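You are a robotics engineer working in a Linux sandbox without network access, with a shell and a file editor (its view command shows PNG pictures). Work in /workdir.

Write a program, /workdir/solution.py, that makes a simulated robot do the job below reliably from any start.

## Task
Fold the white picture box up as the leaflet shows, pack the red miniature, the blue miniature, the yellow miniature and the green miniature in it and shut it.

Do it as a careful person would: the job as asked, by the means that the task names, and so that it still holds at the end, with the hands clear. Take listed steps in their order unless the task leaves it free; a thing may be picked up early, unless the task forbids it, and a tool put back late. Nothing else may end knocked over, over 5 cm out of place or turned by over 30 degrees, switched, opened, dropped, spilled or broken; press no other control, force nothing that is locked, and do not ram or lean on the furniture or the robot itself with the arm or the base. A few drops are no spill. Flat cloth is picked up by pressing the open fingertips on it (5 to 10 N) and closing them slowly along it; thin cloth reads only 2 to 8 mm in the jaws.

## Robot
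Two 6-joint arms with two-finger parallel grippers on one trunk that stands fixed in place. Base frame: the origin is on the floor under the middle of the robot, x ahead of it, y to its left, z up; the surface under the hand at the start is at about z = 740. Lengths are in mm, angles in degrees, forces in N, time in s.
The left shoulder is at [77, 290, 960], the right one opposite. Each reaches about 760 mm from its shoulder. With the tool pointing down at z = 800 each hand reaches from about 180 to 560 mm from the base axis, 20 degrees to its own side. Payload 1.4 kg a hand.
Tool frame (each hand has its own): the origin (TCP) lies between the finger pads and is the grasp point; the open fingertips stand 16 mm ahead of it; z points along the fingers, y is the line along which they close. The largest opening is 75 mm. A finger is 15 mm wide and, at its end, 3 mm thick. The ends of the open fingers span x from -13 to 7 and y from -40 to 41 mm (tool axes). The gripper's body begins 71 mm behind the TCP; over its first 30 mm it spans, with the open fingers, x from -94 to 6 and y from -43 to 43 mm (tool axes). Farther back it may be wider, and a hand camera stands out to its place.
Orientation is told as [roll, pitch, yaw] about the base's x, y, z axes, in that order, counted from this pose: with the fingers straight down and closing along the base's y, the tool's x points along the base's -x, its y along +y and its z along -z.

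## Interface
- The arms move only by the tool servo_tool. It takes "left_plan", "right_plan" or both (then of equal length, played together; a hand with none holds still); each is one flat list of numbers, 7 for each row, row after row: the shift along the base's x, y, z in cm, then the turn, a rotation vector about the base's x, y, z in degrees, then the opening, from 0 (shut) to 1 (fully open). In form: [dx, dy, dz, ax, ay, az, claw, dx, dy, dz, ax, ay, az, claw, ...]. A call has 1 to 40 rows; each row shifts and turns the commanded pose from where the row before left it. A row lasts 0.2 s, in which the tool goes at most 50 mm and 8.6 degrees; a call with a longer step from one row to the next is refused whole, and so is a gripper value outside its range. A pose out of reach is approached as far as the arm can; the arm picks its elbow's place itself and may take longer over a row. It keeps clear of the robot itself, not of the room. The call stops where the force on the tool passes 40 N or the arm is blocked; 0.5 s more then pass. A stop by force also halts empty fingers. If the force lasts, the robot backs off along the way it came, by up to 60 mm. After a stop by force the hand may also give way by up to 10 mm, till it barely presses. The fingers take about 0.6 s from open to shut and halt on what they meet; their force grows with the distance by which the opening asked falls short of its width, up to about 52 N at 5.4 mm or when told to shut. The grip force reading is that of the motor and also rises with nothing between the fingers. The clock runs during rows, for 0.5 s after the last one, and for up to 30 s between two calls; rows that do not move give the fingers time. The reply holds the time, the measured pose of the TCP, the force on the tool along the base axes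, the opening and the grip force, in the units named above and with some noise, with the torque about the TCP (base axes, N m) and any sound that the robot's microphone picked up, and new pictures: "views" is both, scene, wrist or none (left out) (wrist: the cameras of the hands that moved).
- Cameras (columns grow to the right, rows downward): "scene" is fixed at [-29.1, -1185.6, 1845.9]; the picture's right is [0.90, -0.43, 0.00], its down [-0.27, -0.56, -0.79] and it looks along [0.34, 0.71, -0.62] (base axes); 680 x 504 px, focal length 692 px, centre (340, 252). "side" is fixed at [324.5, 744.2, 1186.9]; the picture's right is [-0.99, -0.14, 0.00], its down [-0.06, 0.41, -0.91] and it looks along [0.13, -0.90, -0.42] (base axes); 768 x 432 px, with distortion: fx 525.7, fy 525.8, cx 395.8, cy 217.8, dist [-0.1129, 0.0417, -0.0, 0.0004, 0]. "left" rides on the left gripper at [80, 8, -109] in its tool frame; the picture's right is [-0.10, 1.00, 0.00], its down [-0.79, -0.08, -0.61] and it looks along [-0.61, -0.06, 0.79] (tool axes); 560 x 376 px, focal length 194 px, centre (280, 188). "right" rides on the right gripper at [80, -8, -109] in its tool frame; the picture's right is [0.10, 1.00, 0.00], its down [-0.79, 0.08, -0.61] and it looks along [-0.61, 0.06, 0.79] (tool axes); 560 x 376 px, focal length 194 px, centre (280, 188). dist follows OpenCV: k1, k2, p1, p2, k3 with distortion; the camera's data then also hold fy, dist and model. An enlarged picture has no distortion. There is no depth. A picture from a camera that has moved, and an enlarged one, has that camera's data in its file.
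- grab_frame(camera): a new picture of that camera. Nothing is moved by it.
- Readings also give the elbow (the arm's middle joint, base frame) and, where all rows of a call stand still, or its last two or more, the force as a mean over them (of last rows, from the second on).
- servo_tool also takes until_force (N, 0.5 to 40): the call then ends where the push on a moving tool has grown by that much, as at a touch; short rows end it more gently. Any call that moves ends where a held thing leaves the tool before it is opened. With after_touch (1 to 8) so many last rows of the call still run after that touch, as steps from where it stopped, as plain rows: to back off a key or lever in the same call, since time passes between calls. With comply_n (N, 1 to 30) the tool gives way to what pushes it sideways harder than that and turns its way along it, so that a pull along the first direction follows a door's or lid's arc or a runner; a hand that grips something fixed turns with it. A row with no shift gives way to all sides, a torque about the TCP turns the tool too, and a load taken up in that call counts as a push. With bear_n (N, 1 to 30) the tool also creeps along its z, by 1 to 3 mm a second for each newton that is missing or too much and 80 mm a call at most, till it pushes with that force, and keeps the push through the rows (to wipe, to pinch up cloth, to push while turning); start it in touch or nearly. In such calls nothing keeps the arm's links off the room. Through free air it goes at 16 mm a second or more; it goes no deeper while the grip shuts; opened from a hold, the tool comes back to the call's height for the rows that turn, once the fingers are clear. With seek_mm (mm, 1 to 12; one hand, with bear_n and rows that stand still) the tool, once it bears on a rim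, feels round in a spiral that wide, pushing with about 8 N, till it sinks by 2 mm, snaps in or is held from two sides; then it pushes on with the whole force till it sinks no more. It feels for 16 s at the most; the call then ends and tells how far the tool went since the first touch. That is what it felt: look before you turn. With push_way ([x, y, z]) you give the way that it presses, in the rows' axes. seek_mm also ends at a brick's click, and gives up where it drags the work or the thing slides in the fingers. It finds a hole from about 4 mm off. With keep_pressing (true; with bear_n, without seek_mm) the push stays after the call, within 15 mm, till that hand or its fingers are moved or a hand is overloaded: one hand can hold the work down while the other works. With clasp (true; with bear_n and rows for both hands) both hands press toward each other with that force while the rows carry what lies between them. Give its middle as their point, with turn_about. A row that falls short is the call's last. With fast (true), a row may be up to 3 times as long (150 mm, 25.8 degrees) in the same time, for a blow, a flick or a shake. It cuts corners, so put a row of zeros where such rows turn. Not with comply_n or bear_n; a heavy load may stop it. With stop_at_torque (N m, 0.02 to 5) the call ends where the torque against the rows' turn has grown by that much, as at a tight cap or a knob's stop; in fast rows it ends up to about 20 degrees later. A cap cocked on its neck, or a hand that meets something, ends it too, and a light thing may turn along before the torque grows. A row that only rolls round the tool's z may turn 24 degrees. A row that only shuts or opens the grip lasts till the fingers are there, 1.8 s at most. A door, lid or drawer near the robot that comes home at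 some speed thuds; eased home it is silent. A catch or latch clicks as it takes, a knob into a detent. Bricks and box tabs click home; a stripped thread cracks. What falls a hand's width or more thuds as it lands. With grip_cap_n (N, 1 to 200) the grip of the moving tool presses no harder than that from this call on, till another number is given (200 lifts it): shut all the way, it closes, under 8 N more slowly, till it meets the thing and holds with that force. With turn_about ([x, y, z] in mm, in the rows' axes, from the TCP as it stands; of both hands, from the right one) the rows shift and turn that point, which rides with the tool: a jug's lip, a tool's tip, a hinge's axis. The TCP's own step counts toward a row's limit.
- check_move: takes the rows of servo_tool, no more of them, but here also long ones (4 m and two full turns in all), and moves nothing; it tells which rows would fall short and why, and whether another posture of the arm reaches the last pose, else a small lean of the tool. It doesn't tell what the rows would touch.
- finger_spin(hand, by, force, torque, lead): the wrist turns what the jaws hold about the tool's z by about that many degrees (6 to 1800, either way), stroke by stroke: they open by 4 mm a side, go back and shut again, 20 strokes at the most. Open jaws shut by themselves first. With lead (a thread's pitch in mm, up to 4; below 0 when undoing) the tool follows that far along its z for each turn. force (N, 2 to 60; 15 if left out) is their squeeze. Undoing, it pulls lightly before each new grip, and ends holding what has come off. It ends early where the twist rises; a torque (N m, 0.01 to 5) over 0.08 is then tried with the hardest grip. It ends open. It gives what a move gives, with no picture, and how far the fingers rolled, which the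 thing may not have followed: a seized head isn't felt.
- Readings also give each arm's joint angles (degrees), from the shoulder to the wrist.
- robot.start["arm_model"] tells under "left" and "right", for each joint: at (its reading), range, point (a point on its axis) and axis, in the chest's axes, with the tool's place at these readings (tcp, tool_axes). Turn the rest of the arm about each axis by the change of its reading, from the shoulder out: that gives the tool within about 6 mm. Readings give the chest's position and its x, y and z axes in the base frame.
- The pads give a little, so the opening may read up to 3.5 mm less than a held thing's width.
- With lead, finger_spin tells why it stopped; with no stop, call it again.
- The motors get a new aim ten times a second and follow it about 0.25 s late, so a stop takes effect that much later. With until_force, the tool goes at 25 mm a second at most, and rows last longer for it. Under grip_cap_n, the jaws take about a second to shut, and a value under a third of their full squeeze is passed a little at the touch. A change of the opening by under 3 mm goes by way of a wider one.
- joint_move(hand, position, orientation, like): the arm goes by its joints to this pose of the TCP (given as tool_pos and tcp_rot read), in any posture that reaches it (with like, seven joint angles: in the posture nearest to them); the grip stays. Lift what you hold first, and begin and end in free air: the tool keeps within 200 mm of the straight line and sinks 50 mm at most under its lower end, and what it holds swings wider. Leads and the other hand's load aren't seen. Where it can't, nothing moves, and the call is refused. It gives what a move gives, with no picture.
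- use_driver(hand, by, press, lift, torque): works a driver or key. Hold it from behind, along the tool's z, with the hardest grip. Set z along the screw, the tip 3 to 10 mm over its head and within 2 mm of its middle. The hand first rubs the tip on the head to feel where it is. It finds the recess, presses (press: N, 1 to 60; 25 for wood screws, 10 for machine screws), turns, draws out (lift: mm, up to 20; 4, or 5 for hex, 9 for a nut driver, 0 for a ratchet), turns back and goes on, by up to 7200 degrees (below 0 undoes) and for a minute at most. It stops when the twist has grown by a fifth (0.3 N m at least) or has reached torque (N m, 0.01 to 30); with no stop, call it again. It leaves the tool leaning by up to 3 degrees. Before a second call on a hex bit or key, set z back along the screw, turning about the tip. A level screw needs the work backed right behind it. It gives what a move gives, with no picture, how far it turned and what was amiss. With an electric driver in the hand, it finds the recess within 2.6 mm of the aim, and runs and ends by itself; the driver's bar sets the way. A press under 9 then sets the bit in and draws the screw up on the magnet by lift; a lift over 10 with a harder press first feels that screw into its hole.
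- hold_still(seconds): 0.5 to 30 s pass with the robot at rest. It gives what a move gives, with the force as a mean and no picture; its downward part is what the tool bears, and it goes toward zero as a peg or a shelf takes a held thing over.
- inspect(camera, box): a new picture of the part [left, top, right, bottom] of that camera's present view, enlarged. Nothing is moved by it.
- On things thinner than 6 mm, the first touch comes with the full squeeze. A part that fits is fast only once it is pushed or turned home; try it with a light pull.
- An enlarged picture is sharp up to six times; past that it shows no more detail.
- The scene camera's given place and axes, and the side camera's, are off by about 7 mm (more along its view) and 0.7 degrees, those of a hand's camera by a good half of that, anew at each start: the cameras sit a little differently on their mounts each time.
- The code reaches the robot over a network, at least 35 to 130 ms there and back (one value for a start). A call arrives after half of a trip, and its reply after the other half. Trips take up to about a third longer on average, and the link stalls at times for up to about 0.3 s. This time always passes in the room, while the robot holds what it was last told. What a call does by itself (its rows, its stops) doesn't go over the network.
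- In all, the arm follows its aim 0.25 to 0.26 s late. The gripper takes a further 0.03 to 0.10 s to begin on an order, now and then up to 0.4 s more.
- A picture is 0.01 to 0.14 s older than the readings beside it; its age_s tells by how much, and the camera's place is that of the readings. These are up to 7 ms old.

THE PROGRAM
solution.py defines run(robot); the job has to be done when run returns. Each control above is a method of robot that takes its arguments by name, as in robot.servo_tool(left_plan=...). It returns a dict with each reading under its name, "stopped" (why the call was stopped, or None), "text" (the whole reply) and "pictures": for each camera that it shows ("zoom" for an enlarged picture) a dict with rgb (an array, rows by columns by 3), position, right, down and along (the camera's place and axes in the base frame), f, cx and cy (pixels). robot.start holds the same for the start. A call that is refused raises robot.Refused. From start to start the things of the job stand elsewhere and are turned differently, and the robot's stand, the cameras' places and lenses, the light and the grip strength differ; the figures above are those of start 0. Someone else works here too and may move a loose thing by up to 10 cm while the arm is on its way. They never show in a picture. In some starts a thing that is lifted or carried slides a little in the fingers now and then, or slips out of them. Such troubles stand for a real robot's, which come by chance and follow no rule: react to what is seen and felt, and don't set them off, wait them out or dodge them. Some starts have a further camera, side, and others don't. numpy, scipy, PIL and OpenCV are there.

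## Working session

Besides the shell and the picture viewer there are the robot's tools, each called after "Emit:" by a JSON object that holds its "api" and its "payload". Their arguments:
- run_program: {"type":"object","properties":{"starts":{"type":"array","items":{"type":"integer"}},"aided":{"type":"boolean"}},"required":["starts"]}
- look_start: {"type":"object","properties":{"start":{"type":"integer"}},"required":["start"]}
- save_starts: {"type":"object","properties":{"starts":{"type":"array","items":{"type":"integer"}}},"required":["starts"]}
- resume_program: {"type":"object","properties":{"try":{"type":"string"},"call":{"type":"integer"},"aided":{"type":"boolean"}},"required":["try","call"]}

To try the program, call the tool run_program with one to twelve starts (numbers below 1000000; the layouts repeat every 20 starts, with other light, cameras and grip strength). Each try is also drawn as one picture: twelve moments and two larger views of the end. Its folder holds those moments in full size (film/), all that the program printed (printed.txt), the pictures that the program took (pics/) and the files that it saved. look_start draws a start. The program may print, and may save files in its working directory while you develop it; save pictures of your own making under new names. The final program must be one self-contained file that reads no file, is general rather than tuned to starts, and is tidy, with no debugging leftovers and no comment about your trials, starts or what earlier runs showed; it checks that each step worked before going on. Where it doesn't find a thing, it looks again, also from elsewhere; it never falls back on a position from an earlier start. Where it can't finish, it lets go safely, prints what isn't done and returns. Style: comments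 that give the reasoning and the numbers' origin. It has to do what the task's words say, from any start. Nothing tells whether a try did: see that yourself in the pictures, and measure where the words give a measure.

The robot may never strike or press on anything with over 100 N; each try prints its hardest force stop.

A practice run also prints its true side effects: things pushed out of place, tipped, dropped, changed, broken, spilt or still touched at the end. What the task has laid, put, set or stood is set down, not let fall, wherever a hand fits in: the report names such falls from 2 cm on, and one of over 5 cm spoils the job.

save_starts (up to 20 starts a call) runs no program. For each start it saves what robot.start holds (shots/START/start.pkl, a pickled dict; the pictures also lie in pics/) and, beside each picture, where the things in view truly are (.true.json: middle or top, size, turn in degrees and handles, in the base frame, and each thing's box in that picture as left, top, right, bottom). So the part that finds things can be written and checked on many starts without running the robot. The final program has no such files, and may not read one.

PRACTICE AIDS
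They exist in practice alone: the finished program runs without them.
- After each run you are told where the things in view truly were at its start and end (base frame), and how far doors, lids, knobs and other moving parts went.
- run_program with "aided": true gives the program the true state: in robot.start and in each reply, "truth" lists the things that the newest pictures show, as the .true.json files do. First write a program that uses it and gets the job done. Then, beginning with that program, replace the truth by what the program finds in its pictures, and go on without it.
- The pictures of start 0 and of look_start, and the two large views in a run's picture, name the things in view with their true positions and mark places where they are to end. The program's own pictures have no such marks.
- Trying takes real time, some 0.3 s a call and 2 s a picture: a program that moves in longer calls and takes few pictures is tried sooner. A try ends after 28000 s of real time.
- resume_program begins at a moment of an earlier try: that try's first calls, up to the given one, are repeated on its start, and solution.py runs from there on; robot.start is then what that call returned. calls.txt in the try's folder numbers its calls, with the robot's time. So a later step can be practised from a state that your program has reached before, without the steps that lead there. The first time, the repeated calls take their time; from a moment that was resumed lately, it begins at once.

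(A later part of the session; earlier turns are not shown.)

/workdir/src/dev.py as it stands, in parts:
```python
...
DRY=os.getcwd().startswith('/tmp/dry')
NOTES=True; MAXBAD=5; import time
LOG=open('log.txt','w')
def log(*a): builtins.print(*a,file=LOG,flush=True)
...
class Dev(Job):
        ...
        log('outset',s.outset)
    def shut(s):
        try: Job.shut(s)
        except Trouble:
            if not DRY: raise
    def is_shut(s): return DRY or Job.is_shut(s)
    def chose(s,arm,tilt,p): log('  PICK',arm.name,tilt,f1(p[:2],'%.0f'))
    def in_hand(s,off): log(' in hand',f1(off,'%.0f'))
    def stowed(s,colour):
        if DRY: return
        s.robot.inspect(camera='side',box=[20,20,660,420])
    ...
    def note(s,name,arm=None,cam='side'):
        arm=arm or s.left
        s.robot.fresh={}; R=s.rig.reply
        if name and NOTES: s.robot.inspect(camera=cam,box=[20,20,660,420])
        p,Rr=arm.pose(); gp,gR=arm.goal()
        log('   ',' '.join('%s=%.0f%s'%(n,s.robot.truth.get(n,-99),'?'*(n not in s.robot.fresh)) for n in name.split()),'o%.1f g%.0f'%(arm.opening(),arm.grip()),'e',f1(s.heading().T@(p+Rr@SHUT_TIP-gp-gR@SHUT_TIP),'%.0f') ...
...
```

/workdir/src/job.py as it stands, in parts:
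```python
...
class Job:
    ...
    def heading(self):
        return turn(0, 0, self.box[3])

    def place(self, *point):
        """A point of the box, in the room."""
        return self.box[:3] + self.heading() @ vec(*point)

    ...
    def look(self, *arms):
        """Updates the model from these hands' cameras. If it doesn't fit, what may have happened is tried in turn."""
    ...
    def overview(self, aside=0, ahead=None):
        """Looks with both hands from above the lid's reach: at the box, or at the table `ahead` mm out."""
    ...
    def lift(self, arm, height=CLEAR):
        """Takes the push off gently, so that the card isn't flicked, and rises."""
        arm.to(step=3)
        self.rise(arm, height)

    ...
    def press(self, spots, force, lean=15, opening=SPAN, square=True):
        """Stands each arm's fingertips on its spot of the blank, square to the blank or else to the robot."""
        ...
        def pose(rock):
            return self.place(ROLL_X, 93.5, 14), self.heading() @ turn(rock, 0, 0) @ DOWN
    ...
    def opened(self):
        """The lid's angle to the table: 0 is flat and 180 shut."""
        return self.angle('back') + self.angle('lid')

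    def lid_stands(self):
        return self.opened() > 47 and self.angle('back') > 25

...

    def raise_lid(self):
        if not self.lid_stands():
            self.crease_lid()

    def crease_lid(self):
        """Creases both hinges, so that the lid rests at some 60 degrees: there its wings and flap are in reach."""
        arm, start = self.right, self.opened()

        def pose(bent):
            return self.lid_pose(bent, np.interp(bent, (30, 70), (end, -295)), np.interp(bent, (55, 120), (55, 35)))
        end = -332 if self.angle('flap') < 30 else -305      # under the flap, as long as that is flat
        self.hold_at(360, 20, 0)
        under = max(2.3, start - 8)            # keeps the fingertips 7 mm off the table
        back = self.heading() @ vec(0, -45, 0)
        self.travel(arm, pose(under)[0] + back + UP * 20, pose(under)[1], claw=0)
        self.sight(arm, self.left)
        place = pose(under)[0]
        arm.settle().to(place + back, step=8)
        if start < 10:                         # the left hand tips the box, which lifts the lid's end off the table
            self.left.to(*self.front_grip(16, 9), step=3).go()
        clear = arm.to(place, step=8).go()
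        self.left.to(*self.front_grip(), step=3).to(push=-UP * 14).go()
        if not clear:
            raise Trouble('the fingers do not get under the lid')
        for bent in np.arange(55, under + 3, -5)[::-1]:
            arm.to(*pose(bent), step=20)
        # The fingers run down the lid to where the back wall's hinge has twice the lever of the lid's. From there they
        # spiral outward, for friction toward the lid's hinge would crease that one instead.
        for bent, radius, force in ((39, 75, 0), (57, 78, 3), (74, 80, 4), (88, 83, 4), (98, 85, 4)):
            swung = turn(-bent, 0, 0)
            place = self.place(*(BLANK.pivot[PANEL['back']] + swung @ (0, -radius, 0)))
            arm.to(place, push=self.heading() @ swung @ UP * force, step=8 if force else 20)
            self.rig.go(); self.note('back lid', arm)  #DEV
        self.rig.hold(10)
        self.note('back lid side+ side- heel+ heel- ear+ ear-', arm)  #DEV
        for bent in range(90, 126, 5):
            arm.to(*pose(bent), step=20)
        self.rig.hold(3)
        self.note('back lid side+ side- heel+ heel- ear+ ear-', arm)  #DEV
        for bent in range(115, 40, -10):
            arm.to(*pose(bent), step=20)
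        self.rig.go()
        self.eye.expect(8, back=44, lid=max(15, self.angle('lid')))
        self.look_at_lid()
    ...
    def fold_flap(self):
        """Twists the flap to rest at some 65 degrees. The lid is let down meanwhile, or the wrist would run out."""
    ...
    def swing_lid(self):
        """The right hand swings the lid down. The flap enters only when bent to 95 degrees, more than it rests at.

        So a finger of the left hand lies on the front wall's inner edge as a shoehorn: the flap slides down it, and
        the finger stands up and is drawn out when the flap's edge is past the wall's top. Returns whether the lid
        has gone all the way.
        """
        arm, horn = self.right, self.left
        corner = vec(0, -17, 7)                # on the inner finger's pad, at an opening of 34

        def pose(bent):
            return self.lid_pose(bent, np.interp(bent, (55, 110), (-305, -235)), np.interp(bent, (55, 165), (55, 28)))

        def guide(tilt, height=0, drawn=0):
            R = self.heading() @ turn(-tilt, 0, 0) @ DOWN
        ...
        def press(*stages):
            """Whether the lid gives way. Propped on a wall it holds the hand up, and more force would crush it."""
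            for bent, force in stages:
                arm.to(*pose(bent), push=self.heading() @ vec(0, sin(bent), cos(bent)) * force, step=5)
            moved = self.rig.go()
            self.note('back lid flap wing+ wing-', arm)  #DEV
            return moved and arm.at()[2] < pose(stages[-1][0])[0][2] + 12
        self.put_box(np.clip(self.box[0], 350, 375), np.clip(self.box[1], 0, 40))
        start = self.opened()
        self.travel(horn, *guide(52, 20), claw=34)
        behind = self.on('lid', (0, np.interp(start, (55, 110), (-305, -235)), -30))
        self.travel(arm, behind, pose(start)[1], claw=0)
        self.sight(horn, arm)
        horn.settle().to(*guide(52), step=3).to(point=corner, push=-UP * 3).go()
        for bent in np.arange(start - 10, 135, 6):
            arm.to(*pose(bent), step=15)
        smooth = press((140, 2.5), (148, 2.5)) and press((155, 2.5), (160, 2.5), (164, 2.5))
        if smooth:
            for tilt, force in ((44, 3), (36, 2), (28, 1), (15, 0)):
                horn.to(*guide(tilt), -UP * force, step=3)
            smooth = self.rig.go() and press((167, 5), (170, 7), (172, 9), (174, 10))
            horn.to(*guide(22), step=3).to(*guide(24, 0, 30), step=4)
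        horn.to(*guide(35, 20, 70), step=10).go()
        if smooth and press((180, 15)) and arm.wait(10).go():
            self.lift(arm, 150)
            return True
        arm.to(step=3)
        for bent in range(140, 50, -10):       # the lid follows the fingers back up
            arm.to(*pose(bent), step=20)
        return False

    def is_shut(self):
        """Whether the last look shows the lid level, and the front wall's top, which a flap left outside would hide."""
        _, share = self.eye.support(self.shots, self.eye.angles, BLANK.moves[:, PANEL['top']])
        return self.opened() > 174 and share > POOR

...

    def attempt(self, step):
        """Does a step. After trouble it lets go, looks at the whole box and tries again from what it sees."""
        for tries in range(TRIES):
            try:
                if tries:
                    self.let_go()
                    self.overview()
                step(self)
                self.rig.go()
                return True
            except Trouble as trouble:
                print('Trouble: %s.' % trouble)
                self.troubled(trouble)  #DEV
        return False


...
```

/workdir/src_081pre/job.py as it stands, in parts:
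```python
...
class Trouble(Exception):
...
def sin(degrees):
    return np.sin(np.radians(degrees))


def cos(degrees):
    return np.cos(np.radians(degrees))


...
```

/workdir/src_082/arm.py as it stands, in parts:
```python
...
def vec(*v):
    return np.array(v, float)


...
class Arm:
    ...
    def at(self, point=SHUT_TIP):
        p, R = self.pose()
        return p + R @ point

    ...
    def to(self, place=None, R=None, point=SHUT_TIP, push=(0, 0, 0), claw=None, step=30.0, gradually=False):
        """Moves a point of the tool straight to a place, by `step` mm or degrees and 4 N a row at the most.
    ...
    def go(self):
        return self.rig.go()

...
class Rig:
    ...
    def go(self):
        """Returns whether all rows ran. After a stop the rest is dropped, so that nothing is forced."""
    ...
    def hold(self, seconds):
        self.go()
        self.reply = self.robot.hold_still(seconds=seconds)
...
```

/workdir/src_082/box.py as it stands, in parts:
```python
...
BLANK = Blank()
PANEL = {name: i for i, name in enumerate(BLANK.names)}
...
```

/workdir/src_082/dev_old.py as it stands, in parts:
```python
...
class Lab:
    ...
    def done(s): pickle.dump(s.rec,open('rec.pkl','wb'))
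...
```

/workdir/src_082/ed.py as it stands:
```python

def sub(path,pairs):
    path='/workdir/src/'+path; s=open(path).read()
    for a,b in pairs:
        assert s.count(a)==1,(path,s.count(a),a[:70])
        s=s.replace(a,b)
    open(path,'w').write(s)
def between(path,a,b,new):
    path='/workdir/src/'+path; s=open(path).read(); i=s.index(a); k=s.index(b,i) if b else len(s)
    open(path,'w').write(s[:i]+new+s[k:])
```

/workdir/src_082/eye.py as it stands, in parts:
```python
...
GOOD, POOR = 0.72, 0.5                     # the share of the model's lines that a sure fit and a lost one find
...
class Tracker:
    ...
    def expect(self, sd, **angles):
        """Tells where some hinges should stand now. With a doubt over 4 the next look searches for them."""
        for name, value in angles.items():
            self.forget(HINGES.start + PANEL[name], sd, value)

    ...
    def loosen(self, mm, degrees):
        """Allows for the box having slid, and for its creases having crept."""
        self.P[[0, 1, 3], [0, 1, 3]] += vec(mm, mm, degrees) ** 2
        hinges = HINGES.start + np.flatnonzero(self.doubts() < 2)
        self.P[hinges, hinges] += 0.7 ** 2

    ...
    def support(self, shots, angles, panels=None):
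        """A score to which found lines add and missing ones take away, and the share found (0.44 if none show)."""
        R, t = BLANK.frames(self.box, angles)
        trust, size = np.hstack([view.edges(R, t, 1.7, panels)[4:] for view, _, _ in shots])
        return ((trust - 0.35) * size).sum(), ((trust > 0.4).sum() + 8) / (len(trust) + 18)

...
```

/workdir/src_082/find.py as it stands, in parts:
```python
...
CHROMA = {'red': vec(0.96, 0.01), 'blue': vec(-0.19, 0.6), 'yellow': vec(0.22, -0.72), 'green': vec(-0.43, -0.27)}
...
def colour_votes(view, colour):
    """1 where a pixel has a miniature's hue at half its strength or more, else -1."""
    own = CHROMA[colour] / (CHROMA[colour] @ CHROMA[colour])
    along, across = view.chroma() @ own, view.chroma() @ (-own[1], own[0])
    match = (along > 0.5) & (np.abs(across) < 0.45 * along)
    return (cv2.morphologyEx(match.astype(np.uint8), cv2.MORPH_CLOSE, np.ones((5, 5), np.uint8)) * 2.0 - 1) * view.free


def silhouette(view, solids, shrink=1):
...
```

```bash
cd /workdir && cat > /tmp/e2.py <<'EOF'
import sys; sys.path.insert(0,'/tmp')
from ed import *
s=open('/workdir/src/job.py').read()
a=s.index("        # The fingers run down the lid to where the back wall's hinge has twice")
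b=s.index("        for bent in range(90, 126, 5):")
s=s[:a]+"""        self.stand_back_wall()
"""+s[b:]
s=s.replace("""    def raise_lid(self):
        if not self.lid_stands():
            self.crease_lid()

""","""    def raise_lid(self):
        if not self.lid_stands():
            self.crease_lid()

    def stand_back_wall(self):
        \"\"\"Pushes twice round the back wall's hinge, from behind the raised lid.

        Either crease may be the weaker, so the second push is too near the lid's hinge to bend that. The first makes
        room for it. The fingers go nearer only out of touch, for friction that way would fold the lid instead.
        \"\"\"
        arm = self.right

        def spot(bent, radius):
            return self.place(*(BLANK.pivot[PANEL['back']] + radius * vec(0, -cos(bent), sin(bent))))
        arm.to(spot(39, 74), step=20)
        for radius, force, seconds, first, after in ((74, 4.5, 5, 39, (75, 57, 39)), (46, 8, 10, 21, ())):
            for bent in range(first, 94, 9):
                push = vec(0, sin(bent), cos(bent)) * np.interp(bent, (39, 70), (0, force))
                arm.to(spot(bent, radius), push=self.heading() @ push, step=8)
                if bent in (39, 75): self.rig.go(); self.note('back lid', arm)  #DEV
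            self.rig.hold(seconds)
            self.note('back lid heel+ heel-', arm)  #DEV
            for bent in after:
                arm.to(spot(bent, radius), step=12)

""")
a=s.index("    def is_shut(self):")
b=s.index("    def attempt(self, step):")
s=s[:a]+'''    def expect_open(self):
        """A lid that has sprung back rests about as its creases left it, and the box may have been pushed."""
        self.eye.expect(8, back=40, lid=28, flap=62)
        self.eye.loosen(10, 3)

    def gapes(self):
        """Whether a miniature shows in the box. The model can't tell, for the walls' tops look like a shut lid."""
        mouth = [np.array([self.place(x, y, 42) for x in (-80, 80) for y in (-80, 80)])]
        return any((colour_votes(view, colour)[silhouette(view, mouth)] > 0).sum() > 200      # a sixth of one
                   for view, _, _ in self.shots for colour in CHROMA)

    def is_shut(self):
        """Whether the last look shows the lid level, and the front wall's top, which a flap left outside would hide."""
        _, share = self.eye.support(self.shots, self.eye.angles, BLANK.moves[:, PANEL['top']])
        return self.opened() > 174 and share > POOR

    def shut(self):
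        """If the back wall lags, the wings land on the heels; it is then creased anew for the next try.

        A lid that is down already is only looked at: pressing one that is wedged would crush the box.
        """
        if self.opened() < 130:
            self.fold_flap()
            self.swing_lid()
            self.overview()
        if self.gapes():
            self.expect_open()
            self.look(*self.arms)
            self.crease_lid()
            raise Trouble('the lid does not go down')
        if not self.is_shut():
            raise Trouble('the lid is not quite shut')

'''+s[b:]
open('/workdir/src/job.py','w').write(s)
sub('job.py',[
("""        the finger stands up and is drawn out when the flap's edge is past the wall's top. Returns whether the lid
        has gone all the way.
""","""        the finger stands up and is drawn out when the flap's edge is past the wall's top.
"""),
("""            self.lift(arm, 150)
            return True
        arm.to(step=3)
        for bent in range(140, 50, -10):       # the lid follows the fingers back up
            arm.to(*pose(bent), step=20)
        return False
""","""            self.lift(arm, 150)
            self.eye.expect(4.5, back=87, lid=93)
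            self.eye.expect(2, flap=85)
        else:
            arm.to(step=3)
            for bent in range(140, 50, -10):   # the lid follows the fingers back up
                arm.to(*pose(bent), step=20)
            self.expect_open()
"""),
("""            return moved and arm.at()[2] < pose(stages[-1][0])[0][2] + 12
""","""            if self.forced(stages): return False  #DEV
            return moved and arm.at()[2] < pose(stages[-1][0])[0][2] + 12
"""),
("""            arm.to(*pose(bent), step=15)
        smooth = press(""","""            arm.to(*pose(bent), step=15)
            if 116 < bent <= 122: self.rig.go(); self.note('back lid', arm)  #DEV
        smooth = press("""),
])
sub('dev.py',[("    def is_shut(s): return DRY or Job.is_shut(s)\n","""    def is_shut(s): return DRY or Job.is_shut(s)
    def gapes(s): return s.opened()<130 if DRY else Job.gapes(s)
    def forced(s,stages):
        if FORCE and not getattr(s,'didf',0) and stages[-1][0]==FORCE: s.didf=1; log('FORCED'); return True
"""),("NOTES=True;","FORCE=148; NOTES=True;"),("""    def shut(s):
        try: Job.shut(s)
        except Trouble:
            if not DRY: raise
""","")])
EOF
python3 /tmp/e2.py && ./mk 164 083 raise_lid; grep -n "WARN\|TROUBLE\|FORCED\|CRASH" /tmp/dry/log.txt
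```

```text
resume try 083_start164 call 268
dry ok
TROUBLE #402 Trouble('the lid does not go down') ['shut']
ROUTE right -2 3 ['self.travel(arm, behind, pose(start)[1], claw=0)', 'if self.route(arm, *target, **options).go() and np.linalg.no']
    back=-0 lid=0 o3.0 g15 e (3 3 2) F (0 0 0)
    back=-0 lid=0 flap=-99? wing+=0 wing-=-99? o3.0 g15 e (1 3 -3) F (0 0 0)
    back=-0 lid=0 flap=-99? wing+=0 wing-=-99? o3.0 g15 e (1 -0 -5) F (0 0 0)
    back=-0 lid=0 flap=-99? wing+=0 wing-=-99? o3.0 g15 e (-13 -25 -36) F (0 0 0)
    back=-0 lid=0 flap=-99? wing+=0 wing-=-99? o3.0 g15 e (-22 -47 -54) F (0 0 0)
WARN ('stand', 'right', ('fold_near_wing', 'fold_wing', 'grip_edge')) 157
WARN ('armcard', 'right', ('fold_flap',)) -22
WARN ('armcard', 'right', ('shut', 'crease_lid', 'stand_back_wall')) -20
WARN ('armcard', 'right', ('shut', 'crease_lid')) -30
WARN ('armcard', 'right', ('shut', 'swing_lid')) -29
27:FORCED
35:TROUBLE #402 Trouble('the lid does not go down') ['shut']
42:WARN ('stand', 'right', ('fold_near_wing', 'fold_wing', 'grip_edge')) 157
43:WARN ('armcard', 'right', ('fold_flap',)) -22
44:WARN ('armcard', 'right', ('shut', 'crease_lid', 'stand_back_wall')) -20
45:WARN ('armcard', 'right', ('shut', 'crease_lid')) -30
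46:WARN ('armcard', 'right', ('shut', 'swing_lid')) -29
```

Emit:
{"api": "resume_program", "payload": {"try": "083_start164", "call": 268, "aided": true}}

```text
start 164: the program ran to its end; ended at 996 s after 218 calls; force stops 0; side effects: none; picture: runs/088_start164/film.png
truly, at the start (base frame, mm): white picture box middle [328.0, 4.0, 741.0], turned 170.0 degrees; red miniature middle [573.0, -113.0, 754.0], turned 85.0 degrees; white picture box inside top [327.0, 3.0, 743.0], turned 170.0 degrees; blue miniature middle [585.0, -31.0, 754.0], turned 80.0 degrees; yellow miniature middle [596.0, 50.0, 754.0], turned 83.0 degrees; green miniature middle [607.0, 131.0, 754.0], turned 79.0 degrees; white picture box front wall middle [347.0, 119.0, 741.0], turned to -0.0 degrees (shut 90.0, open 0.0); white picture box wall top middle [351.0, 142.0, 741.0], turned to 0.0 degrees (shut 90.0, open 0.0); white picture box inner wall middle [355.0, 164.0, 741.0], turned to 0.0 degrees (shut 90.0, open 0.0); white picture box right front ear middle [238.0, 139.0, 741.0], turned to 0.0 degrees (shut 90.0, open 0.0); white picture box right back ear middle [199.0, -91.0, 741.0], turned to 0.0 degrees (shut 90.0, open 0.0); white picture box back wall middle [308.0, -110.0, 741.0], turned to -0.0 degrees (shut 90.0, open 0.0); white picture box right side middle [218.0, 23.0, 741.0], turned to 0.0 degrees (shut 90.0, open 0.0); white picture box left front ear middle [457.0, 101.0, 741.0], turned to 0.0 degrees (shut 90.0, open 0.0); white picture box right lid wing middle [188.0, -205.0, 741.0], turned to 0.0 degrees (shut 90.0, open 0.0); white picture box lid middle [289.0, -220.0, 741.0], turned to 0.0 degrees (shut 90.0, open 0.0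)
truly, at the end (base frame, mm): white picture box middle [364.0, 14.0, 741.0], turned 179.0 degrees; red miniature middle [402.0, -18.0, 751.0], turned 91.0 degrees; white picture box inside top [364.0, 12.0, 743.0], turned 179.0 degrees; blue miniature middle [323.0, -19.0, 751.0], turned 92.0 degrees; yellow miniature middle [404.0, 49.0, 751.0], turned 86.0 degrees; green miniature middle [323.0, 50.0, 751.0], turned 86.0 degrees; white picture box wall top middle [365.0, 107.0, 781.0], turned to 86.7 degrees (shut 90.0, open 0.0); white picture box inner wall middle [365.0, 103.0, 762.0], turned to 92.3 degrees (shut 90.0, open 0.0); white picture box front wall middle [366.0, 110.0, 761.0], turned to 89.2 degrees (shut 90.0, open 0.0); white picture box lid flap middle [365.0, 99.0, 759.0], turned to 84.4 degrees (shut 90.0, open 0.0); white picture box back wall middle [362.0, -84.0, 761.0], turned to 87.0 degrees (shut 90.0, open 0.0); white picture box lid middle [364.0, 7.0, 777.0], turned to 95.1 degrees (shut 90.0, open 0.0); white picture box right front ear middle [298.0, 108.0, 761.0], turned to 89.5 degrees (shut 90.0, open 0.0); white picture box left back ear middle [431.0, -81.0, 761.0], turned to 89.5 degrees (shut 90.0, open 0.0); white picture box right back ear middle [293.0, -78.0, 761.0], turned to 89.5 degrees (shut 90.0, open 0.0); white picture box left lid wing middle [451.0, 7.0, 762.0], turned to 88.4 degrees (shut 90.0, open 0.0)
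truly, parts that move: white picture box front wall turns from 90 (shut) to 0 (open) degrees: -0 at the start, -0 to 90.6 on the way, 89.2 at the end; white picture box wall top turns from 90 (shut) to 0 (open) degrees: 0 at the start, 0 to 90.5 on the way, 86.7 at the end; white picture box inner wall turns from 90 (shut) to 0 (open) degrees: 0 at the start, 0 to 92.7 on the way, 92.3 at the end; white picture box right front ear turns from 90 (shut) to 0 (open) degrees: 0 at the start, 0 to 90 on the way, 89.5 at the end; white picture box right back ear turns from 90 (shut) to 0 (open) degrees: 0 at the start, 0 to 90.9 on the way, 89.5 at the end; white picture box back wall turns from 90 (shut) to 0 (open) degrees: -0 at the start, -0.5 to 90.6 on the way, 87 at the end; white picture box right side turns from 90 (shut) to 0 (open) degrees: 0 at the start, 0 to 89.5 on the way, 89.5 at the end; white picture box left front ear turns from 90 (shut) to 0 (open) degrees: 0 at the start, 0 to 89.5 on the way, 89.5 at the end
Trouble: the lid does not go down.
```

```bash
cd /workdir; cut -c1-170 runs/088_start164/log.txt | grep -v "PICK\|in box\|^ [rgby](\|^     o4" 
```

```text
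== raise_lid #268 15:46:48 t=543
v000 #271 l 0.79 (377 -3 0) off(-5 8 1) top=90 inner=89 front=89 side+=89 side-=89 heel+=88 heel-=91 
v002 #275 lr 0.82 (361 18 -0)  ear-=90 
v004 #278 rl 0.79 (362 18 -0)   
    back=13 lid=47 o0.0 g42 e (-1 -0 1) F (-3 -1 3)
    back=45 lid=57 o0.0 g43 e (-1 6 4) F (4 -4 -3)
    back=65 lid=54 heel+=88 heel-=91 o0.0 g43 e (-2 7 4) F (3 -2 -2)
    back=33 lid=27 o0.0 g42 e (-4 1 -1) F (3 -1 -4)
    back=76 lid=35 o0.0 g42 e (-3 13 12) F (3 -3 -3)
    back=90 lid=36 heel+=90 heel-=91 o0.0 g42 e (-4 13 10) F (1 -2 -2)
    back=90? lid=46 side+=89 side-=89 heel+=90? heel-=91? ear+=-99? ear-=90 o0.0 g42 e (-0 2 2) F (-4 -2 1)
v006 #302 rl 0.84 (361 22 0)  back=46 
== fold_near_wing #302 15:49:35 t=608
v008 #305 lr 0.80 (343 64 -19)   
v009 #307 r 0.75 (343 65 -20)  lid=26 
    back=45? lid=25 flap=-8 wing-=148 o2.0 g55 e (-1 2 2) F (2 3 0)
v011 #316 rl 0.84 (341 65 -20)   
== fold_far_wing #316 15:52:02 t=662
v012 #318 r 0.71/0.74 (336 54 -22) off(-12 -4 -0)  ERR lid-18
    back=43? lid=28 flap=-13 wing+=149 o2.0 g55 e (4 -6 1) F (4 -0 2)
v014 #327 rl 0.83 (337 63 -22) off(-8 4 2) back=40 
== fold_flap #327 15:53:35 t=704
v016 #330 lr 0.81 (335 19 19) off(-4 7 2)  
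v017 #332 r 0.75 (337 22 19)  wing-=86 
    back=40? lid=26 flap=112 o2.0 g55 e (-0 -2 0) F (0 -1 4)
v019 #340 rl 0.77 (335 21 20)  flap=66 back=24 ERR flap-5
== pack #340 15:54:57 t=738
v021 #343 lr 0.81 (418 -4 -0)   ERR flap-8
v023 #348 lr 0.81 (419 -4 -0)  wing+=89 
v024 #351 r 0.91 (417 -4 -0)  ear+=90 
v026 #364 r 0.83 (417 -4 -0)   
v028 #376 l 0.83 (419 -5 0)   
v030 #388 l 0.87 (419 -8 -0) off(-2 9 2)  
v033 #401 lr 0.80 (417 -6 -0)   ERR side--6
v034 #404 l 0.80 (417 -6 -0)   
v036 #408 lr 0.75 (377 -2 1)   
v038 #413 lr 0.91 (377 -3 0)  lid=23 
    back=71 lid=52 o0.0 g30 e (1 1 2) F (-6 -2 0)
    back=84 lid=64 flap=66 wing+=89 wing-=86 o0.0 g31 e (1 4 1) F (-7 -4 1)
FORCED
v040 #423 lr 0.73 (378 6 0) off(-0 16 1) lid=31 back=36 
v042 #425 lr 0.74 (378 7 0)   
v043 #428 l 0.76 (375 1 0) off(-3 11 1)  
v045 #432 lr 0.81 (360 19 0)  inner=93 
v047 #435 rl 0.84 (361 19 0)   
    back=36 lid=31 o0.0 g42 e (0 1 1) F (-0 -1 2)
    back=64 lid=38 o0.0 g42 e (-2 9 9) F (4 -3 -2)
    back=74 lid=44 heel+=89 heel-=91 o0.0 g42 e (-3 7 6) F (1 -0 -0)
    back=38 lid=31 o0.0 g42 e (-3 0 -0) F (2 -2 -2)
    back=79 lid=39 o0.0 g42 e (-5 15 16) F (2 -2 -1)
    back=89 lid=43 heel+=90 heel-=91 o0.0 g42 e (-5 14 13) F (2 -3 -0)
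    back=89? lid=50 side+=89 side-=89 heel+=90? heel-=91? ear+=90? ear-=90 o0.0 g43 e (-1 0 2) F (-4 -2 -0)
v049 #458 rl 0.92 (361 19 1)  back=47 
TROUBLE #458 Trouble('the lid does not go down') ['shut']
v051 #464 lr 0.75 (363 19 0)   
v053 #468 lr 0.90 (363 19 0)   
    back=73 lid=49 o0.0 g43 e (-0 1 2) F (-6 -4 1)
    back=88 lid=60 flap=66 wing+=89 wing-=86 o0.0 g42 e (0 4 0) F (-4 -4 1)
    back=91 lid=74 flap=66 wing+=89 wing-=86 o0.0 g42 e (0 3 -1) F (-5 -4 1)
    back=86 lid=91 flap=97 wing+=88 wing-=87 o0.0 g42 e (2 -6 -7) F (-1 -2 10)
    back=87 lid=95 flap=84 wing+=88 wing-=87 o0.0 g42 e (2 -8 -6) F (0 0 16)
v055 #486 lr 0.95 (361 22 1)  flap=84 back=87 lid=95 
== end #486 16:03:12
```

View /workdir/runs/088_start164/film.png

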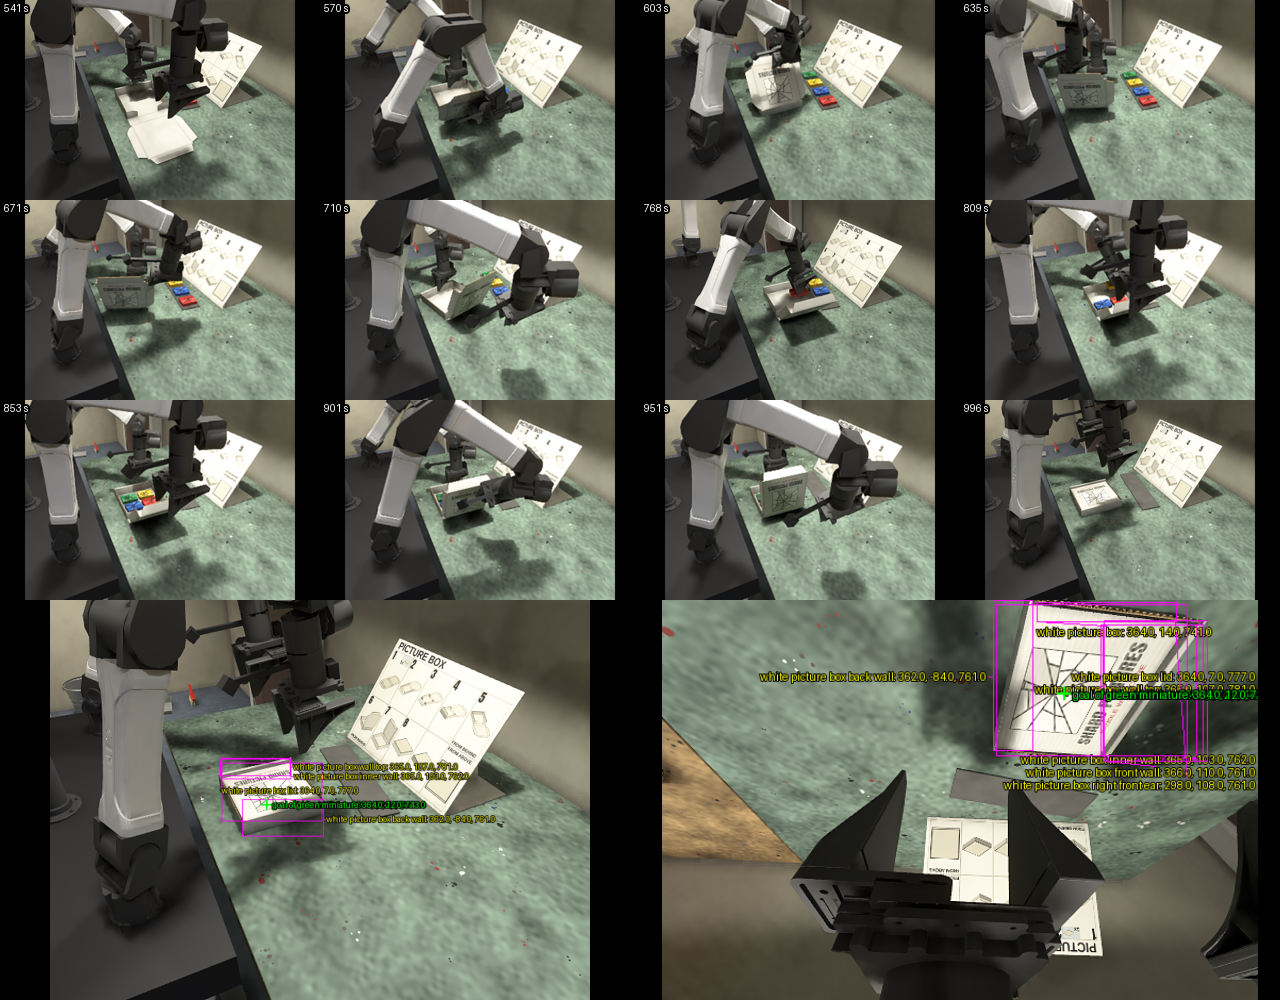

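```bash
cd /workdir && mkdir -p src_089 && cp src/{arm,box,eye,find,job,dev}.py /tmp/{ed,h,rp,mkck,pm}.py src_089/ 2>/dev/null; cat fin; ./fin; diff runs/083_start160/solution.py solution.py; grep -n "DEV\|open(\|pickle\|truth\|forced" solution.py
```

```text
#!/bin/bash
# builds the final solution.py
cd /workdir; cat src/arm.py src/box.py src/eye.py src/find.py src/job.py | grep -v '#DEV$' > solution.py; python3 -m py_compile solution.py; wc -l solution.py; awk 'length>120{print FILENAME": "FNR": "length}' solution.py
2228 solution.py
1313,1314c1313,1314
<     def lift(self, arm):
<         """Takes the push off gently, so that the blank isn't flicked, and rises."""
---
>     def lift(self, arm, height=CLEAR):
>         """Takes the push off gently, so that the card isn't flicked, and rises."""
1316c1316
<         self.rise(arm)
---
>         self.rise(arm, height)
1856a1857,1879
>         if not self.lid_stands():
>             self.crease_lid()
> 
>     def stand_back_wall(self):
>         """Pushes twice round the back wall's hinge, from behind the raised lid.
> 
>         Either crease may be the weaker, so the second push is too near the lid's hinge to bend that. The first makes
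>         room for it. The fingers go nearer only out of touch, for friction that way would fold the lid instead.
>         """
>         arm = self.right
> 
>         def spot(bent, radius):
>             return self.place(*(BLANK.pivot[PANEL['back']] + radius * vec(0, -cos(bent), sin(bent))))
>         arm.to(spot(39, 74), step=20)
>         for radius, force, seconds, first, after in ((74, 4.5, 5, 39, (75, 57, 39)), (46, 8, 10, 21, ())):
>             for bent in range(first, 94, 9):
>                 push = vec(0, sin(bent), cos(bent)) * np.interp(bent, (39, 70), (0, force))
>                 arm.to(spot(bent, radius), push=self.heading() @ push, step=8)
>             self.rig.hold(seconds)
>             for bent in after:
>                 arm.to(spot(bent, radius), step=12)
> 
>     def crease_lid(self):
1861,1863c1884,1885
<             return self.lid_pose(bent, np.interp(bent, (30, 70), (-332, -295)), np.interp(bent, (55, 120), (55, 35)))
<         if self.lid_stands():
<             return
---
>             return self.lid_pose(bent, np.interp(bent, (30, 70), (end, -295)), np.interp(bent, (55, 120), (55, 35)))
>         end = -332 if self.angle('flap') < 30 else -305      # under the flap, as long as that is flat
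1865c1887
<         under = max(1.5, start - 8)
---
>         under = max(2.3, start - 8)            # keeps the fingertips 7 mm off the table
1873c1895
<         arm.to(place, step=8).go()
---
>         clear = arm.to(place, step=8).go()
1874a1897,1898
>         if not clear:
>             raise Trouble('the fingers do not get under the lid')
1877,1880c1901
<         # The fingers run down the lid to just above its hinge and stand the back wall up from there.
<         for y, z, force in ((-155, 47, 0), (-139, 53, 3), (-116, 58, 5), (-96, 59, 5)):
<             arm.to(self.place(0, y, z), push=self.heading() @ vec(0, force, force / 5), step=8 if force else 20)
<         self.rig.hold(10)
---
>         self.stand_back_wall()
1887c1908
<         self.eye.expect(8, back=44, lid=17)
---
>         self.eye.expect(8, back=44, lid=max(15, self.angle('lid')))
2097c2118
<     def shut(self):
---
>     def swing_lid(self):
2113,2114c2134,2139
<         def press(bent, force):
<             arm.to(*pose(bent), push=self.heading() @ vec(0, sin(bent), cos(bent)) * force, step=5)
---
>         def press(*stages):
>             """Whether the lid gives way. Propped on a wall it holds the hand up, and more force would crush it."""
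>             for bent, force in stages:
>                 arm.to(*pose(bent), push=self.heading() @ vec(0, sin(bent), cos(bent)) * force, step=5)
>             moved = self.rig.go()
>             return moved and arm.at()[2] < pose(stages[-1][0])[0][2] + 12
2124,2126c2149
<         for bent in (140, 148, 155, 160, 164):
<             press(bent, 2.5)
<         smooth = self.rig.go()
---
>         smooth = press((140, 2.5), (148, 2.5)) and press((155, 2.5), (160, 2.5), (164, 2.5))
2130,2141c2153,2157
<             self.rig.go()
<             for bent, force in ((167, 5), (170, 7), (172, 9), (174, 10)):
<                 press(bent, force)
<             smooth = self.rig.go()
<         horn.to(*guide(22), step=3).to(*guide(24, 0, 30), step=4).to(*guide(35, 20, 70), step=15).go()
<         if smooth:
<             press(180, 15)
<             smooth = arm.wait(10).go() and 32 < arm.at()[2] - TABLE < 46      # the shut box is 42 high
<         arm.to(step=3)
<         self.rise(arm, 150 if smooth else 260)
<         self.rig.go()
<         if smooth:
---
>             smooth = self.rig.go() and press((167, 5), (170, 7), (172, 9), (174, 10))
>             horn.to(*guide(22), step=3).to(*guide(24, 0, 30), step=4)
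>         horn.to(*guide(35, 20, 70), step=10).go()
>         if smooth and press((180, 15)) and arm.wait(10).go():
>             self.lift(arm, 150)
2145,2149c2161,2197
<             self.eye.expect(10, back=45, lid=40)
<         self.overview()
<         if self.opened() < 165:
<             self.eye.expect(8, flap=60)
<             raise Trouble('the lid does not stay shut')
---
>             arm.to(step=3)
>             for bent in range(140, 50, -10):   # the lid follows the fingers back up
>                 arm.to(*pose(bent), step=20)
>             self.expect_open()
> 
>     def expect_open(self):
>         """A lid that has sprung back rests about as its creases left it, and the box may have been pushed."""
>         self.eye.expect(8, back=40, lid=28, flap=62)
>         self.eye.loosen(10, 3)
> 
>     def gapes(self):
>         """Whether a miniature shows in the box. The model can't tell, for the walls' tops look like a shut lid."""
>         mouth = [np.array([self.place(x, y, 42) for x in (-80, 80) for y in (-80, 80)])]
>         return any((colour_votes(view, colour)[silhouette(view, mouth)] > 0).sum() > 200      # a sixth of one
>                    for view, _, _ in self.shots for colour in CHROMA)
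> 
>     def is_shut(self):
>         """Whether the last look shows the lid level, and the front wall's top, which a flap left outside would hide."""
>         _, share = self.eye.support(self.shots, self.eye.angles, BLANK.moves[:, PANEL['top']])
>         return self.opened() > 174 and share > POOR
> 
>     def shut(self):
>         """If the back wall lags, the wings land on the heels; it is then creased anew for the next try.
> 
>         A lid that is down already is only looked at: pressing one that is wedged would crush the box.
>         """
>         if self.opened() < 130:
>             self.fold_flap()
>             self.swing_lid()
>             self.overview()
>         if self.gapes():
>             self.expect_open()
>             self.look(*self.arms)
>             self.crease_lid()
>             raise Trouble('the lid does not go down')
>         if not self.is_shut():
>             raise Trouble('the lid is not quite shut')
324:        """Returns whether all rows ran. After a stop the rest is dropped, so that nothing is forced."""
2164:            self.expect_open()
2166:    def expect_open(self):
2192:            self.expect_open()
```

```bash
cd /workdir && cat dryall sum
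```

```text
#!/bin/bash
cd /workdir; for n in ${@:-$(seq 0 19)}; do python3 dry.py $n >/dev/null 2>&1 || echo "$n failed"; grep -E "TROUBLE|CRASH|ROUTE|WARN|GAVE|  at " /tmp/dry/log.txt | grep -v -E "gap.*'lever'|armcard.*fold_flap|stand.*grip_edge.* 15[5-9]" | uniq | cut -c1-150 | sed "s/^/$n: /" | head -7; echo -n "$n:" $(grep PICK /tmp/dry/log.txt | cut -c8- | sed "s/eft//;s/ight//") " | "; done
#!/usr/bin/env python3
import sys,glob,re,pickle,os
for d in sorted(glob.glob('/workdir/runs/%s_start*'%sys.argv[1]),key=lambda d:int(d.split('start')[-1])):
    try: L=open(d+'/log.txt').read()
    except: print(d,'no log'); continue
    st=re.findall(r'== (\w+) #\d+ \S+ t=(\d+)',L); n=d.split('start')[-1]
    print(n,'last',st[-1],'|',' '.join('%s%d'%(a[0].replace('fold_','')[:5],int(b[1])-int(a[1])) for a,b in zip(st[3:],st[4:])),'| stops',len(re.findall('limit at|blocked',L)),'OOR',L.count('OOR'),'ERR',L.count('ERR'))
    tr=re.findall(r"(?:TROUBLE (#\d+)|CRASH) \w+\((.{0,60}?)\)",L)
    if tr: print('    ','; '.join(a+b for a,b in tr)[:330])
```

Emit:
{"api": "run_program", "payload": {"starts": [172,173,174,175,176,177,178,179,180,181,182,183]}}

```text
start 172: the program ran to its end; ended at 881 s after 399 calls; force stops 0; side effects: none; picture: runs/089_start172/film.png
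truly, at the start (base frame, mm): white picture box middle [334.0, 0.0, 741.0], turned 168.0 degrees; red miniature middle [590.0, 104.0, 754.0], turned -93.0 degrees; white picture box inside top [334.0, -1.0, 743.0], turned 168.0 degrees; blue miniature middle [582.0, 22.0, 754.0], turned -98.0 degrees; yellow miniature middle [574.0, -59.0, 754.0], turned -95.0 degrees; green miniature middle [566.0, -141.0, 754.0], turned -99.0 degrees; white picture box inner wall middle [366.0, 159.0, 741.0], turned to 0.0 degrees (shut 90.0, open 0.0); white picture box wall top middle [362.0, 137.0, 741.0], turned to 0.0 degrees (shut 90.0, open 0.0); white picture box left back ear middle [420.0, -135.0, 741.0], turned to 0.0 degrees (shut 90.0, open 0.0); white picture box back wall middle [311.0, -114.0, 741.0], turned to -0.0 degrees (shut 90.0, open 0.0); white picture box left lid wing middle [388.0, -245.0, 741.0], turned to 0.0 degrees (shut 90.0, open 0.0); white picture box front wall middle [357.0, 114.0, 741.0], turned to -0.0 degrees (shut 90.0, open 0.0); white picture box lid middle [289.0, -222.0, 741.0], turned to 0.0 degrees (shut 90.0, open 0.0); white picture box left front ear middle [466.0, 93.0, 741.0], turned to 0.0 degrees (shut 90.0, open 0.0); white picture box right front ear middle [249.0, 137.0, 741.0], turned to 0.0 degrees (shut 90.0, open 0.0); white picture box left side middle [443.0, -22.0, 741.0], turned to 0.0 degrees (shut 90.0, open 0.0)
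truly, at the end (base frame, mm): white picture box middle [382.0, 0.0, 741.0], turned -179.0 degrees; red miniature middle [419.0, -31.0, 751.0], turned -91.0 degrees; white picture box inside top [382.0, -1.0, 743.0], turned -179.0 degrees; blue miniature middle [339.0, -34.0, 751.0], turned -88.0 degrees; yellow miniature middle [417.0, 32.0, 751.0], turned -87.0 degrees; green miniature middle [341.0, 28.0, 751.0], turned -87.0 degrees; white picture box wall top middle [381.0, 94.0, 781.0], turned to 87.6 degrees (shut 90.0, open 0.0); white picture box inner wall middle [381.0, 90.0, 762.0], turned to 91.4 degrees (shut 90.0, open 0.0); white picture box front wall middle [381.0, 97.0, 761.0], turned to 89.2 degrees (shut 90.0, open 0.0); white picture box back wall middle [383.0, -97.0, 761.0], turned to 87.1 degrees (shut 90.0, open 0.0); white picture box lid flap middle [381.0, 85.0, 759.0], turned to 84.5 degrees (shut 90.0, open 0.0); white picture box lid middle [382.0, -7.0, 777.0], turned to 94.9 degrees (shut 90.0, open 0.0); white picture box right front ear middle [313.0, 93.0, 761.0], turned to 89.5 degrees (shut 90.0, open 0.0); white picture box left front ear middle [448.0, 95.0, 761.0], turned to 89.5 degrees (shut 90.0, open 0.0); white picture box right back ear middle [314.0, -94.0, 761.0], turned to 89.7 degrees (shut 90.0, open 0.0); white picture box left back ear middle [452.0, -92.0, 761.0], turned to 89.7 degrees (shut 90.0, open 0.0)
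truly, parts that move: white picture box inner wall turns from 90 (shut) to 0 (open) degrees: 0 at the start, 0 to 109.9 on the way, 91.4 at the end; white picture box wall top turns from 90 (shut) to 0 (open) degrees: 0 at the start, -0.4 to 97.3 on the way, 87.6 at the end; white picture box left back ear turns from 90 (shut) to 0 (open) degrees: 0 at the start, -19.7 to 147.5 on the way, 89.7 at the end; white picture box back wall turns from 90 (shut) to 0 (open) degrees: -0 at the start, -0.4 to 90.7 on the way, 87.1 at the end; white picture box left lid wing turns from 90 (shut) to 0 (open) degrees: 0 at the start, -0.1 to 147.6 on the way, 87.5 at the end; white picture box front wall turns from 90 (shut) to 0 (open) degrees: -0 at the start, -1.2 to 90.7 on the way, 89.2 at the end; white picture box lid turns from 90 (shut) to 0 (open) degrees: 0 at the start, -2.3 to 94.9 on the way, 94.9 at the end; white picture box left front ear turns from 90 (shut) to 0 (open) degrees: 0 at the start, -19.2 to 147.8 on the way, 89.5 at the end
The box is folded, packed and shut.

start 173: the program ran to its end; ended at 1033 s after 495 calls; force stops 0; side effects: none; picture: runs/089_start173/film.png
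truly, at the start (base frame, mm): white picture box middle [309.0, 164.0, 741.0], turned 158.0 degrees; red miniature middle [543.0, 68.0, 754.0], turned -90.0 degrees; white picture box inside top [308.0, 163.0, 743.0], turned 158.0 degrees; blue miniature middle [538.0, -14.0, 754.0], turned -95.0 degrees; yellow miniature middle [534.0, -96.0, 754.0], turned -92.0 degrees; green miniature middle [529.0, -177.0, 754.0], turned -96.0 degrees; white picture box left lid wing middle [319.0, -87.0, 741.0], turned to 0.0 degrees (shut 90.0, open 0.0); white picture box lid middle [225.0, -47.0, 741.0], turned to 0.0 degrees (shut 90.0, open 0.0); white picture box lid flap middle [186.0, -146.0, 741.0], turned to 0.0 degrees (shut 90.0, open 0.0); white picture box left back ear middle [369.0, 16.0, 741.0], turned to 0.0 degrees (shut 90.0, open 0.0); white picture box back wall middle [266.0, 56.0, 741.0], turned to -0.0 degrees (shut 90.0, open 0.0); white picture box left side middle [412.0, 123.0, 741.0], turned to 0.0 degrees (shut 90.0, open 0.0); white picture box right side middle [205.0, 205.0, 741.0], turned to 0.0 degrees (shut 90.0, open 0.0); white picture box front wall middle [351.0, 272.0, 741.0], turned to -0.0 degrees (shut 90.0, open 0.0); white picture box right back ear middle [163.0, 98.0, 741.0], turned to 0.0 degrees (shut 90.0, open 0.0); white picture box right lid wing middle [129.0, -12.0, 741.0], turned to 0.0 degrees (shut 90.0, open 0.0)
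truly, at the end (base frame, mm): white picture box middle [364.0, -2.0, 741.0], turned -179.0 degrees; red miniature middle [403.0, -34.0, 751.0], turned -89.0 degrees; white picture box inside top [364.0, -4.0, 743.0], turned -179.0 degrees; blue miniature middle [320.0, -38.0, 751.0], turned -88.0 degrees; yellow miniature middle [401.0, 29.0, 751.0], turned -87.0 degrees; green miniature middle [321.0, 29.0, 751.0], turned -89.0 degrees; white picture box wall top middle [363.0, 91.0, 781.0], turned to 88.6 degrees (shut 90.0, open 0.0); white picture box inner wall middle [363.0, 87.0, 762.0], turned to 90.3 degrees (shut 90.0, open 0.0); white picture box front wall middle [363.0, 94.0, 761.0], turned to 89.2 degrees (shut 90.0, open 0.0); white picture box lid flap middle [363.0, 83.0, 759.0], turned to 84.3 degrees (shut 90.0, open 0.0); white picture box back wall middle [364.0, -100.0, 761.0], turned to 86.9 degrees (shut 90.0, open 0.0); white picture box right front ear middle [295.0, 90.0, 761.0], turned to 89.5 degrees (shut 90.0, open 0.0); white picture box left front ear middle [430.0, 92.0, 761.0], turned to 89.5 degrees (shut 90.0, open 0.0); white picture box lid middle [364.0, -10.0, 777.0], turned to 95.1 degrees (shut 90.0, open 0.0); white picture box right back ear middle [295.0, -97.0, 761.0], turned to 89.4 degrees (shut 90.0, open 0.0); white picture box left back ear middle [434.0, -95.0, 761.0], turned to 89.3 degrees (shut 90.0, open 0.0)
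truly, parts that move: white picture box left lid wing turns from 90 (shut) to 0 (open) degrees: 0 at the start, -0.2 to 149.7 on the way, 87.5 at the end; white picture box lid turns from 90 (shut) to 0 (open) degrees: 0 at the start, -1.9 to 95.2 on the way, 95.1 at the end; white picture box lid flap turns from 90 (shut) to 0 (open) degrees: 0 at the start, -14.3 to 110.7 on the way, 84.3 at the end; white picture box left back ear turns from 90 (shut) to 0 (open) degrees: 0 at the start, -23.5 to 147.2 on the way, 89.3 at the end; white picture box back wall turns from 90 (shut) to 0 (open) degrees: -0 at the start, -0.2 to 90.8 on the way, 86.9 at the end; white picture box left side turns from 90 (shut) to 0 (open) degrees: 0 at the start, 0 to 145.7 on the way, 89.5 at the end; white picture box right side turns from 90 (shut) to 0 (open) degrees: 0 at the start, 0 to 136.2 on the way, 89.5 at the end; white picture box front wall turns from 90 (shut) to 0 (open) degrees: -0 at the start, -1.3 to 90.7 on the way, 89.2 at the end
The box is folded, packed and shut.

start 174: the program ran to its end; ended at 895 s after 409 calls; force stops 0; side effects: none; picture: runs/089_start174/film.png
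truly, at the start (base frame, mm): white picture box middle [307.0, -116.0, 741.0], turned -166.0 degrees; red miniature middle [560.0, 106.0, 754.0], turned -98.0 degrees; white picture box inside top [307.0, -117.0, 743.0], turned -166.0 degrees; blue miniature middle [545.0, 25.0, 754.0], turned -103.0 degrees; yellow miniature middle [531.0, -56.0, 754.0], turned -100.0 degrees; green miniature middle [516.0, -136.0, 754.0], turned -104.0 degrees; white picture box back wall middle [336.0, -228.0, 741.0], turned to -0.0 degrees (shut 90.0, open 0.0); white picture box inner wall middle [267.0, 41.0, 741.0], turned to 0.0 degrees (shut 90.0, open 0.0); white picture box wall top middle [272.0, 19.0, 741.0], turned to 0.0 degrees (shut 90.0, open 0.0); white picture box left front ear middle [385.0, 26.0, 741.0], turned to 0.0 degrees (shut 90.0, open 0.0); white picture box left back ear middle [443.0, -200.0, 741.0], turned to 0.0 degrees (shut 90.0, open 0.0); white picture box front wall middle [278.0, -3.0, 741.0], turned to -0.0 degrees (shut 90.0, open 0.0); white picture box right back ear middle [228.0, -255.0, 741.0], turned to 0.0 degrees (shut 90.0, open 0.0); white picture box lid middle [363.0, -336.0, 741.0], turned to 0.0 degrees (shut 90.0, open 0.0); white picture box left side middle [415.0, -88.0, 741.0], turned to 0.0 degrees (shut 90.0, open 0.0); white picture box right side middle [199.0, -143.0, 741.0], turned to 0.0 degrees (shut 90.0, open 0.0)
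truly, at the end (base frame, mm): white picture box middle [367.0, -25.0, 741.0], turned 178.0 degrees; red miniature middle [406.0, -63.0, 751.0], turned -90.0 degrees; white picture box inside top [367.0, -27.0, 743.0], turned 178.0 degrees; blue miniature middle [326.0, -57.0, 751.0], turned -91.0 degrees; yellow miniature middle [406.0, 3.0, 751.0], turned -90.0 degrees; green miniature middle [327.0, 6.0, 751.0], turned -91.0 degrees; white picture box wall top middle [371.0, 68.0, 781.0], turned to 88.1 degrees (shut 90.0, open 0.0); white picture box front wall middle [371.0, 72.0, 761.0], turned to 89.2 degrees (shut 90.0, open 0.0); white picture box inner wall middle [370.0, 64.0, 762.0], turned to 90.8 degrees (shut 90.0, open 0.0); white picture box back wall middle [363.0, -123.0, 761.0], turned to 87.0 degrees (shut 90.0, open 0.0); white picture box lid flap middle [370.0, 60.0, 759.0], turned to 84.4 degrees (shut 90.0, open 0.0); white picture box right front ear middle [303.0, 71.0, 761.0], turned to 89.5 degrees (shut 90.0, open 0.0); white picture box left back ear middle [432.0, -121.0, 761.0], turned to 89.5 degrees (shut 90.0, open 0.0); white picture box left front ear middle [438.0, 65.0, 761.0], turned to 89.5 degrees (shut 90.0, open 0.0); white picture box right back ear middle [294.0, -116.0, 761.0], turned to 89.5 degrees (shut 90.0, open 0.0); white picture box lid middle [367.0, -32.0, 777.0], turned to 95.1 degrees (shut 90.0, open 0.0)
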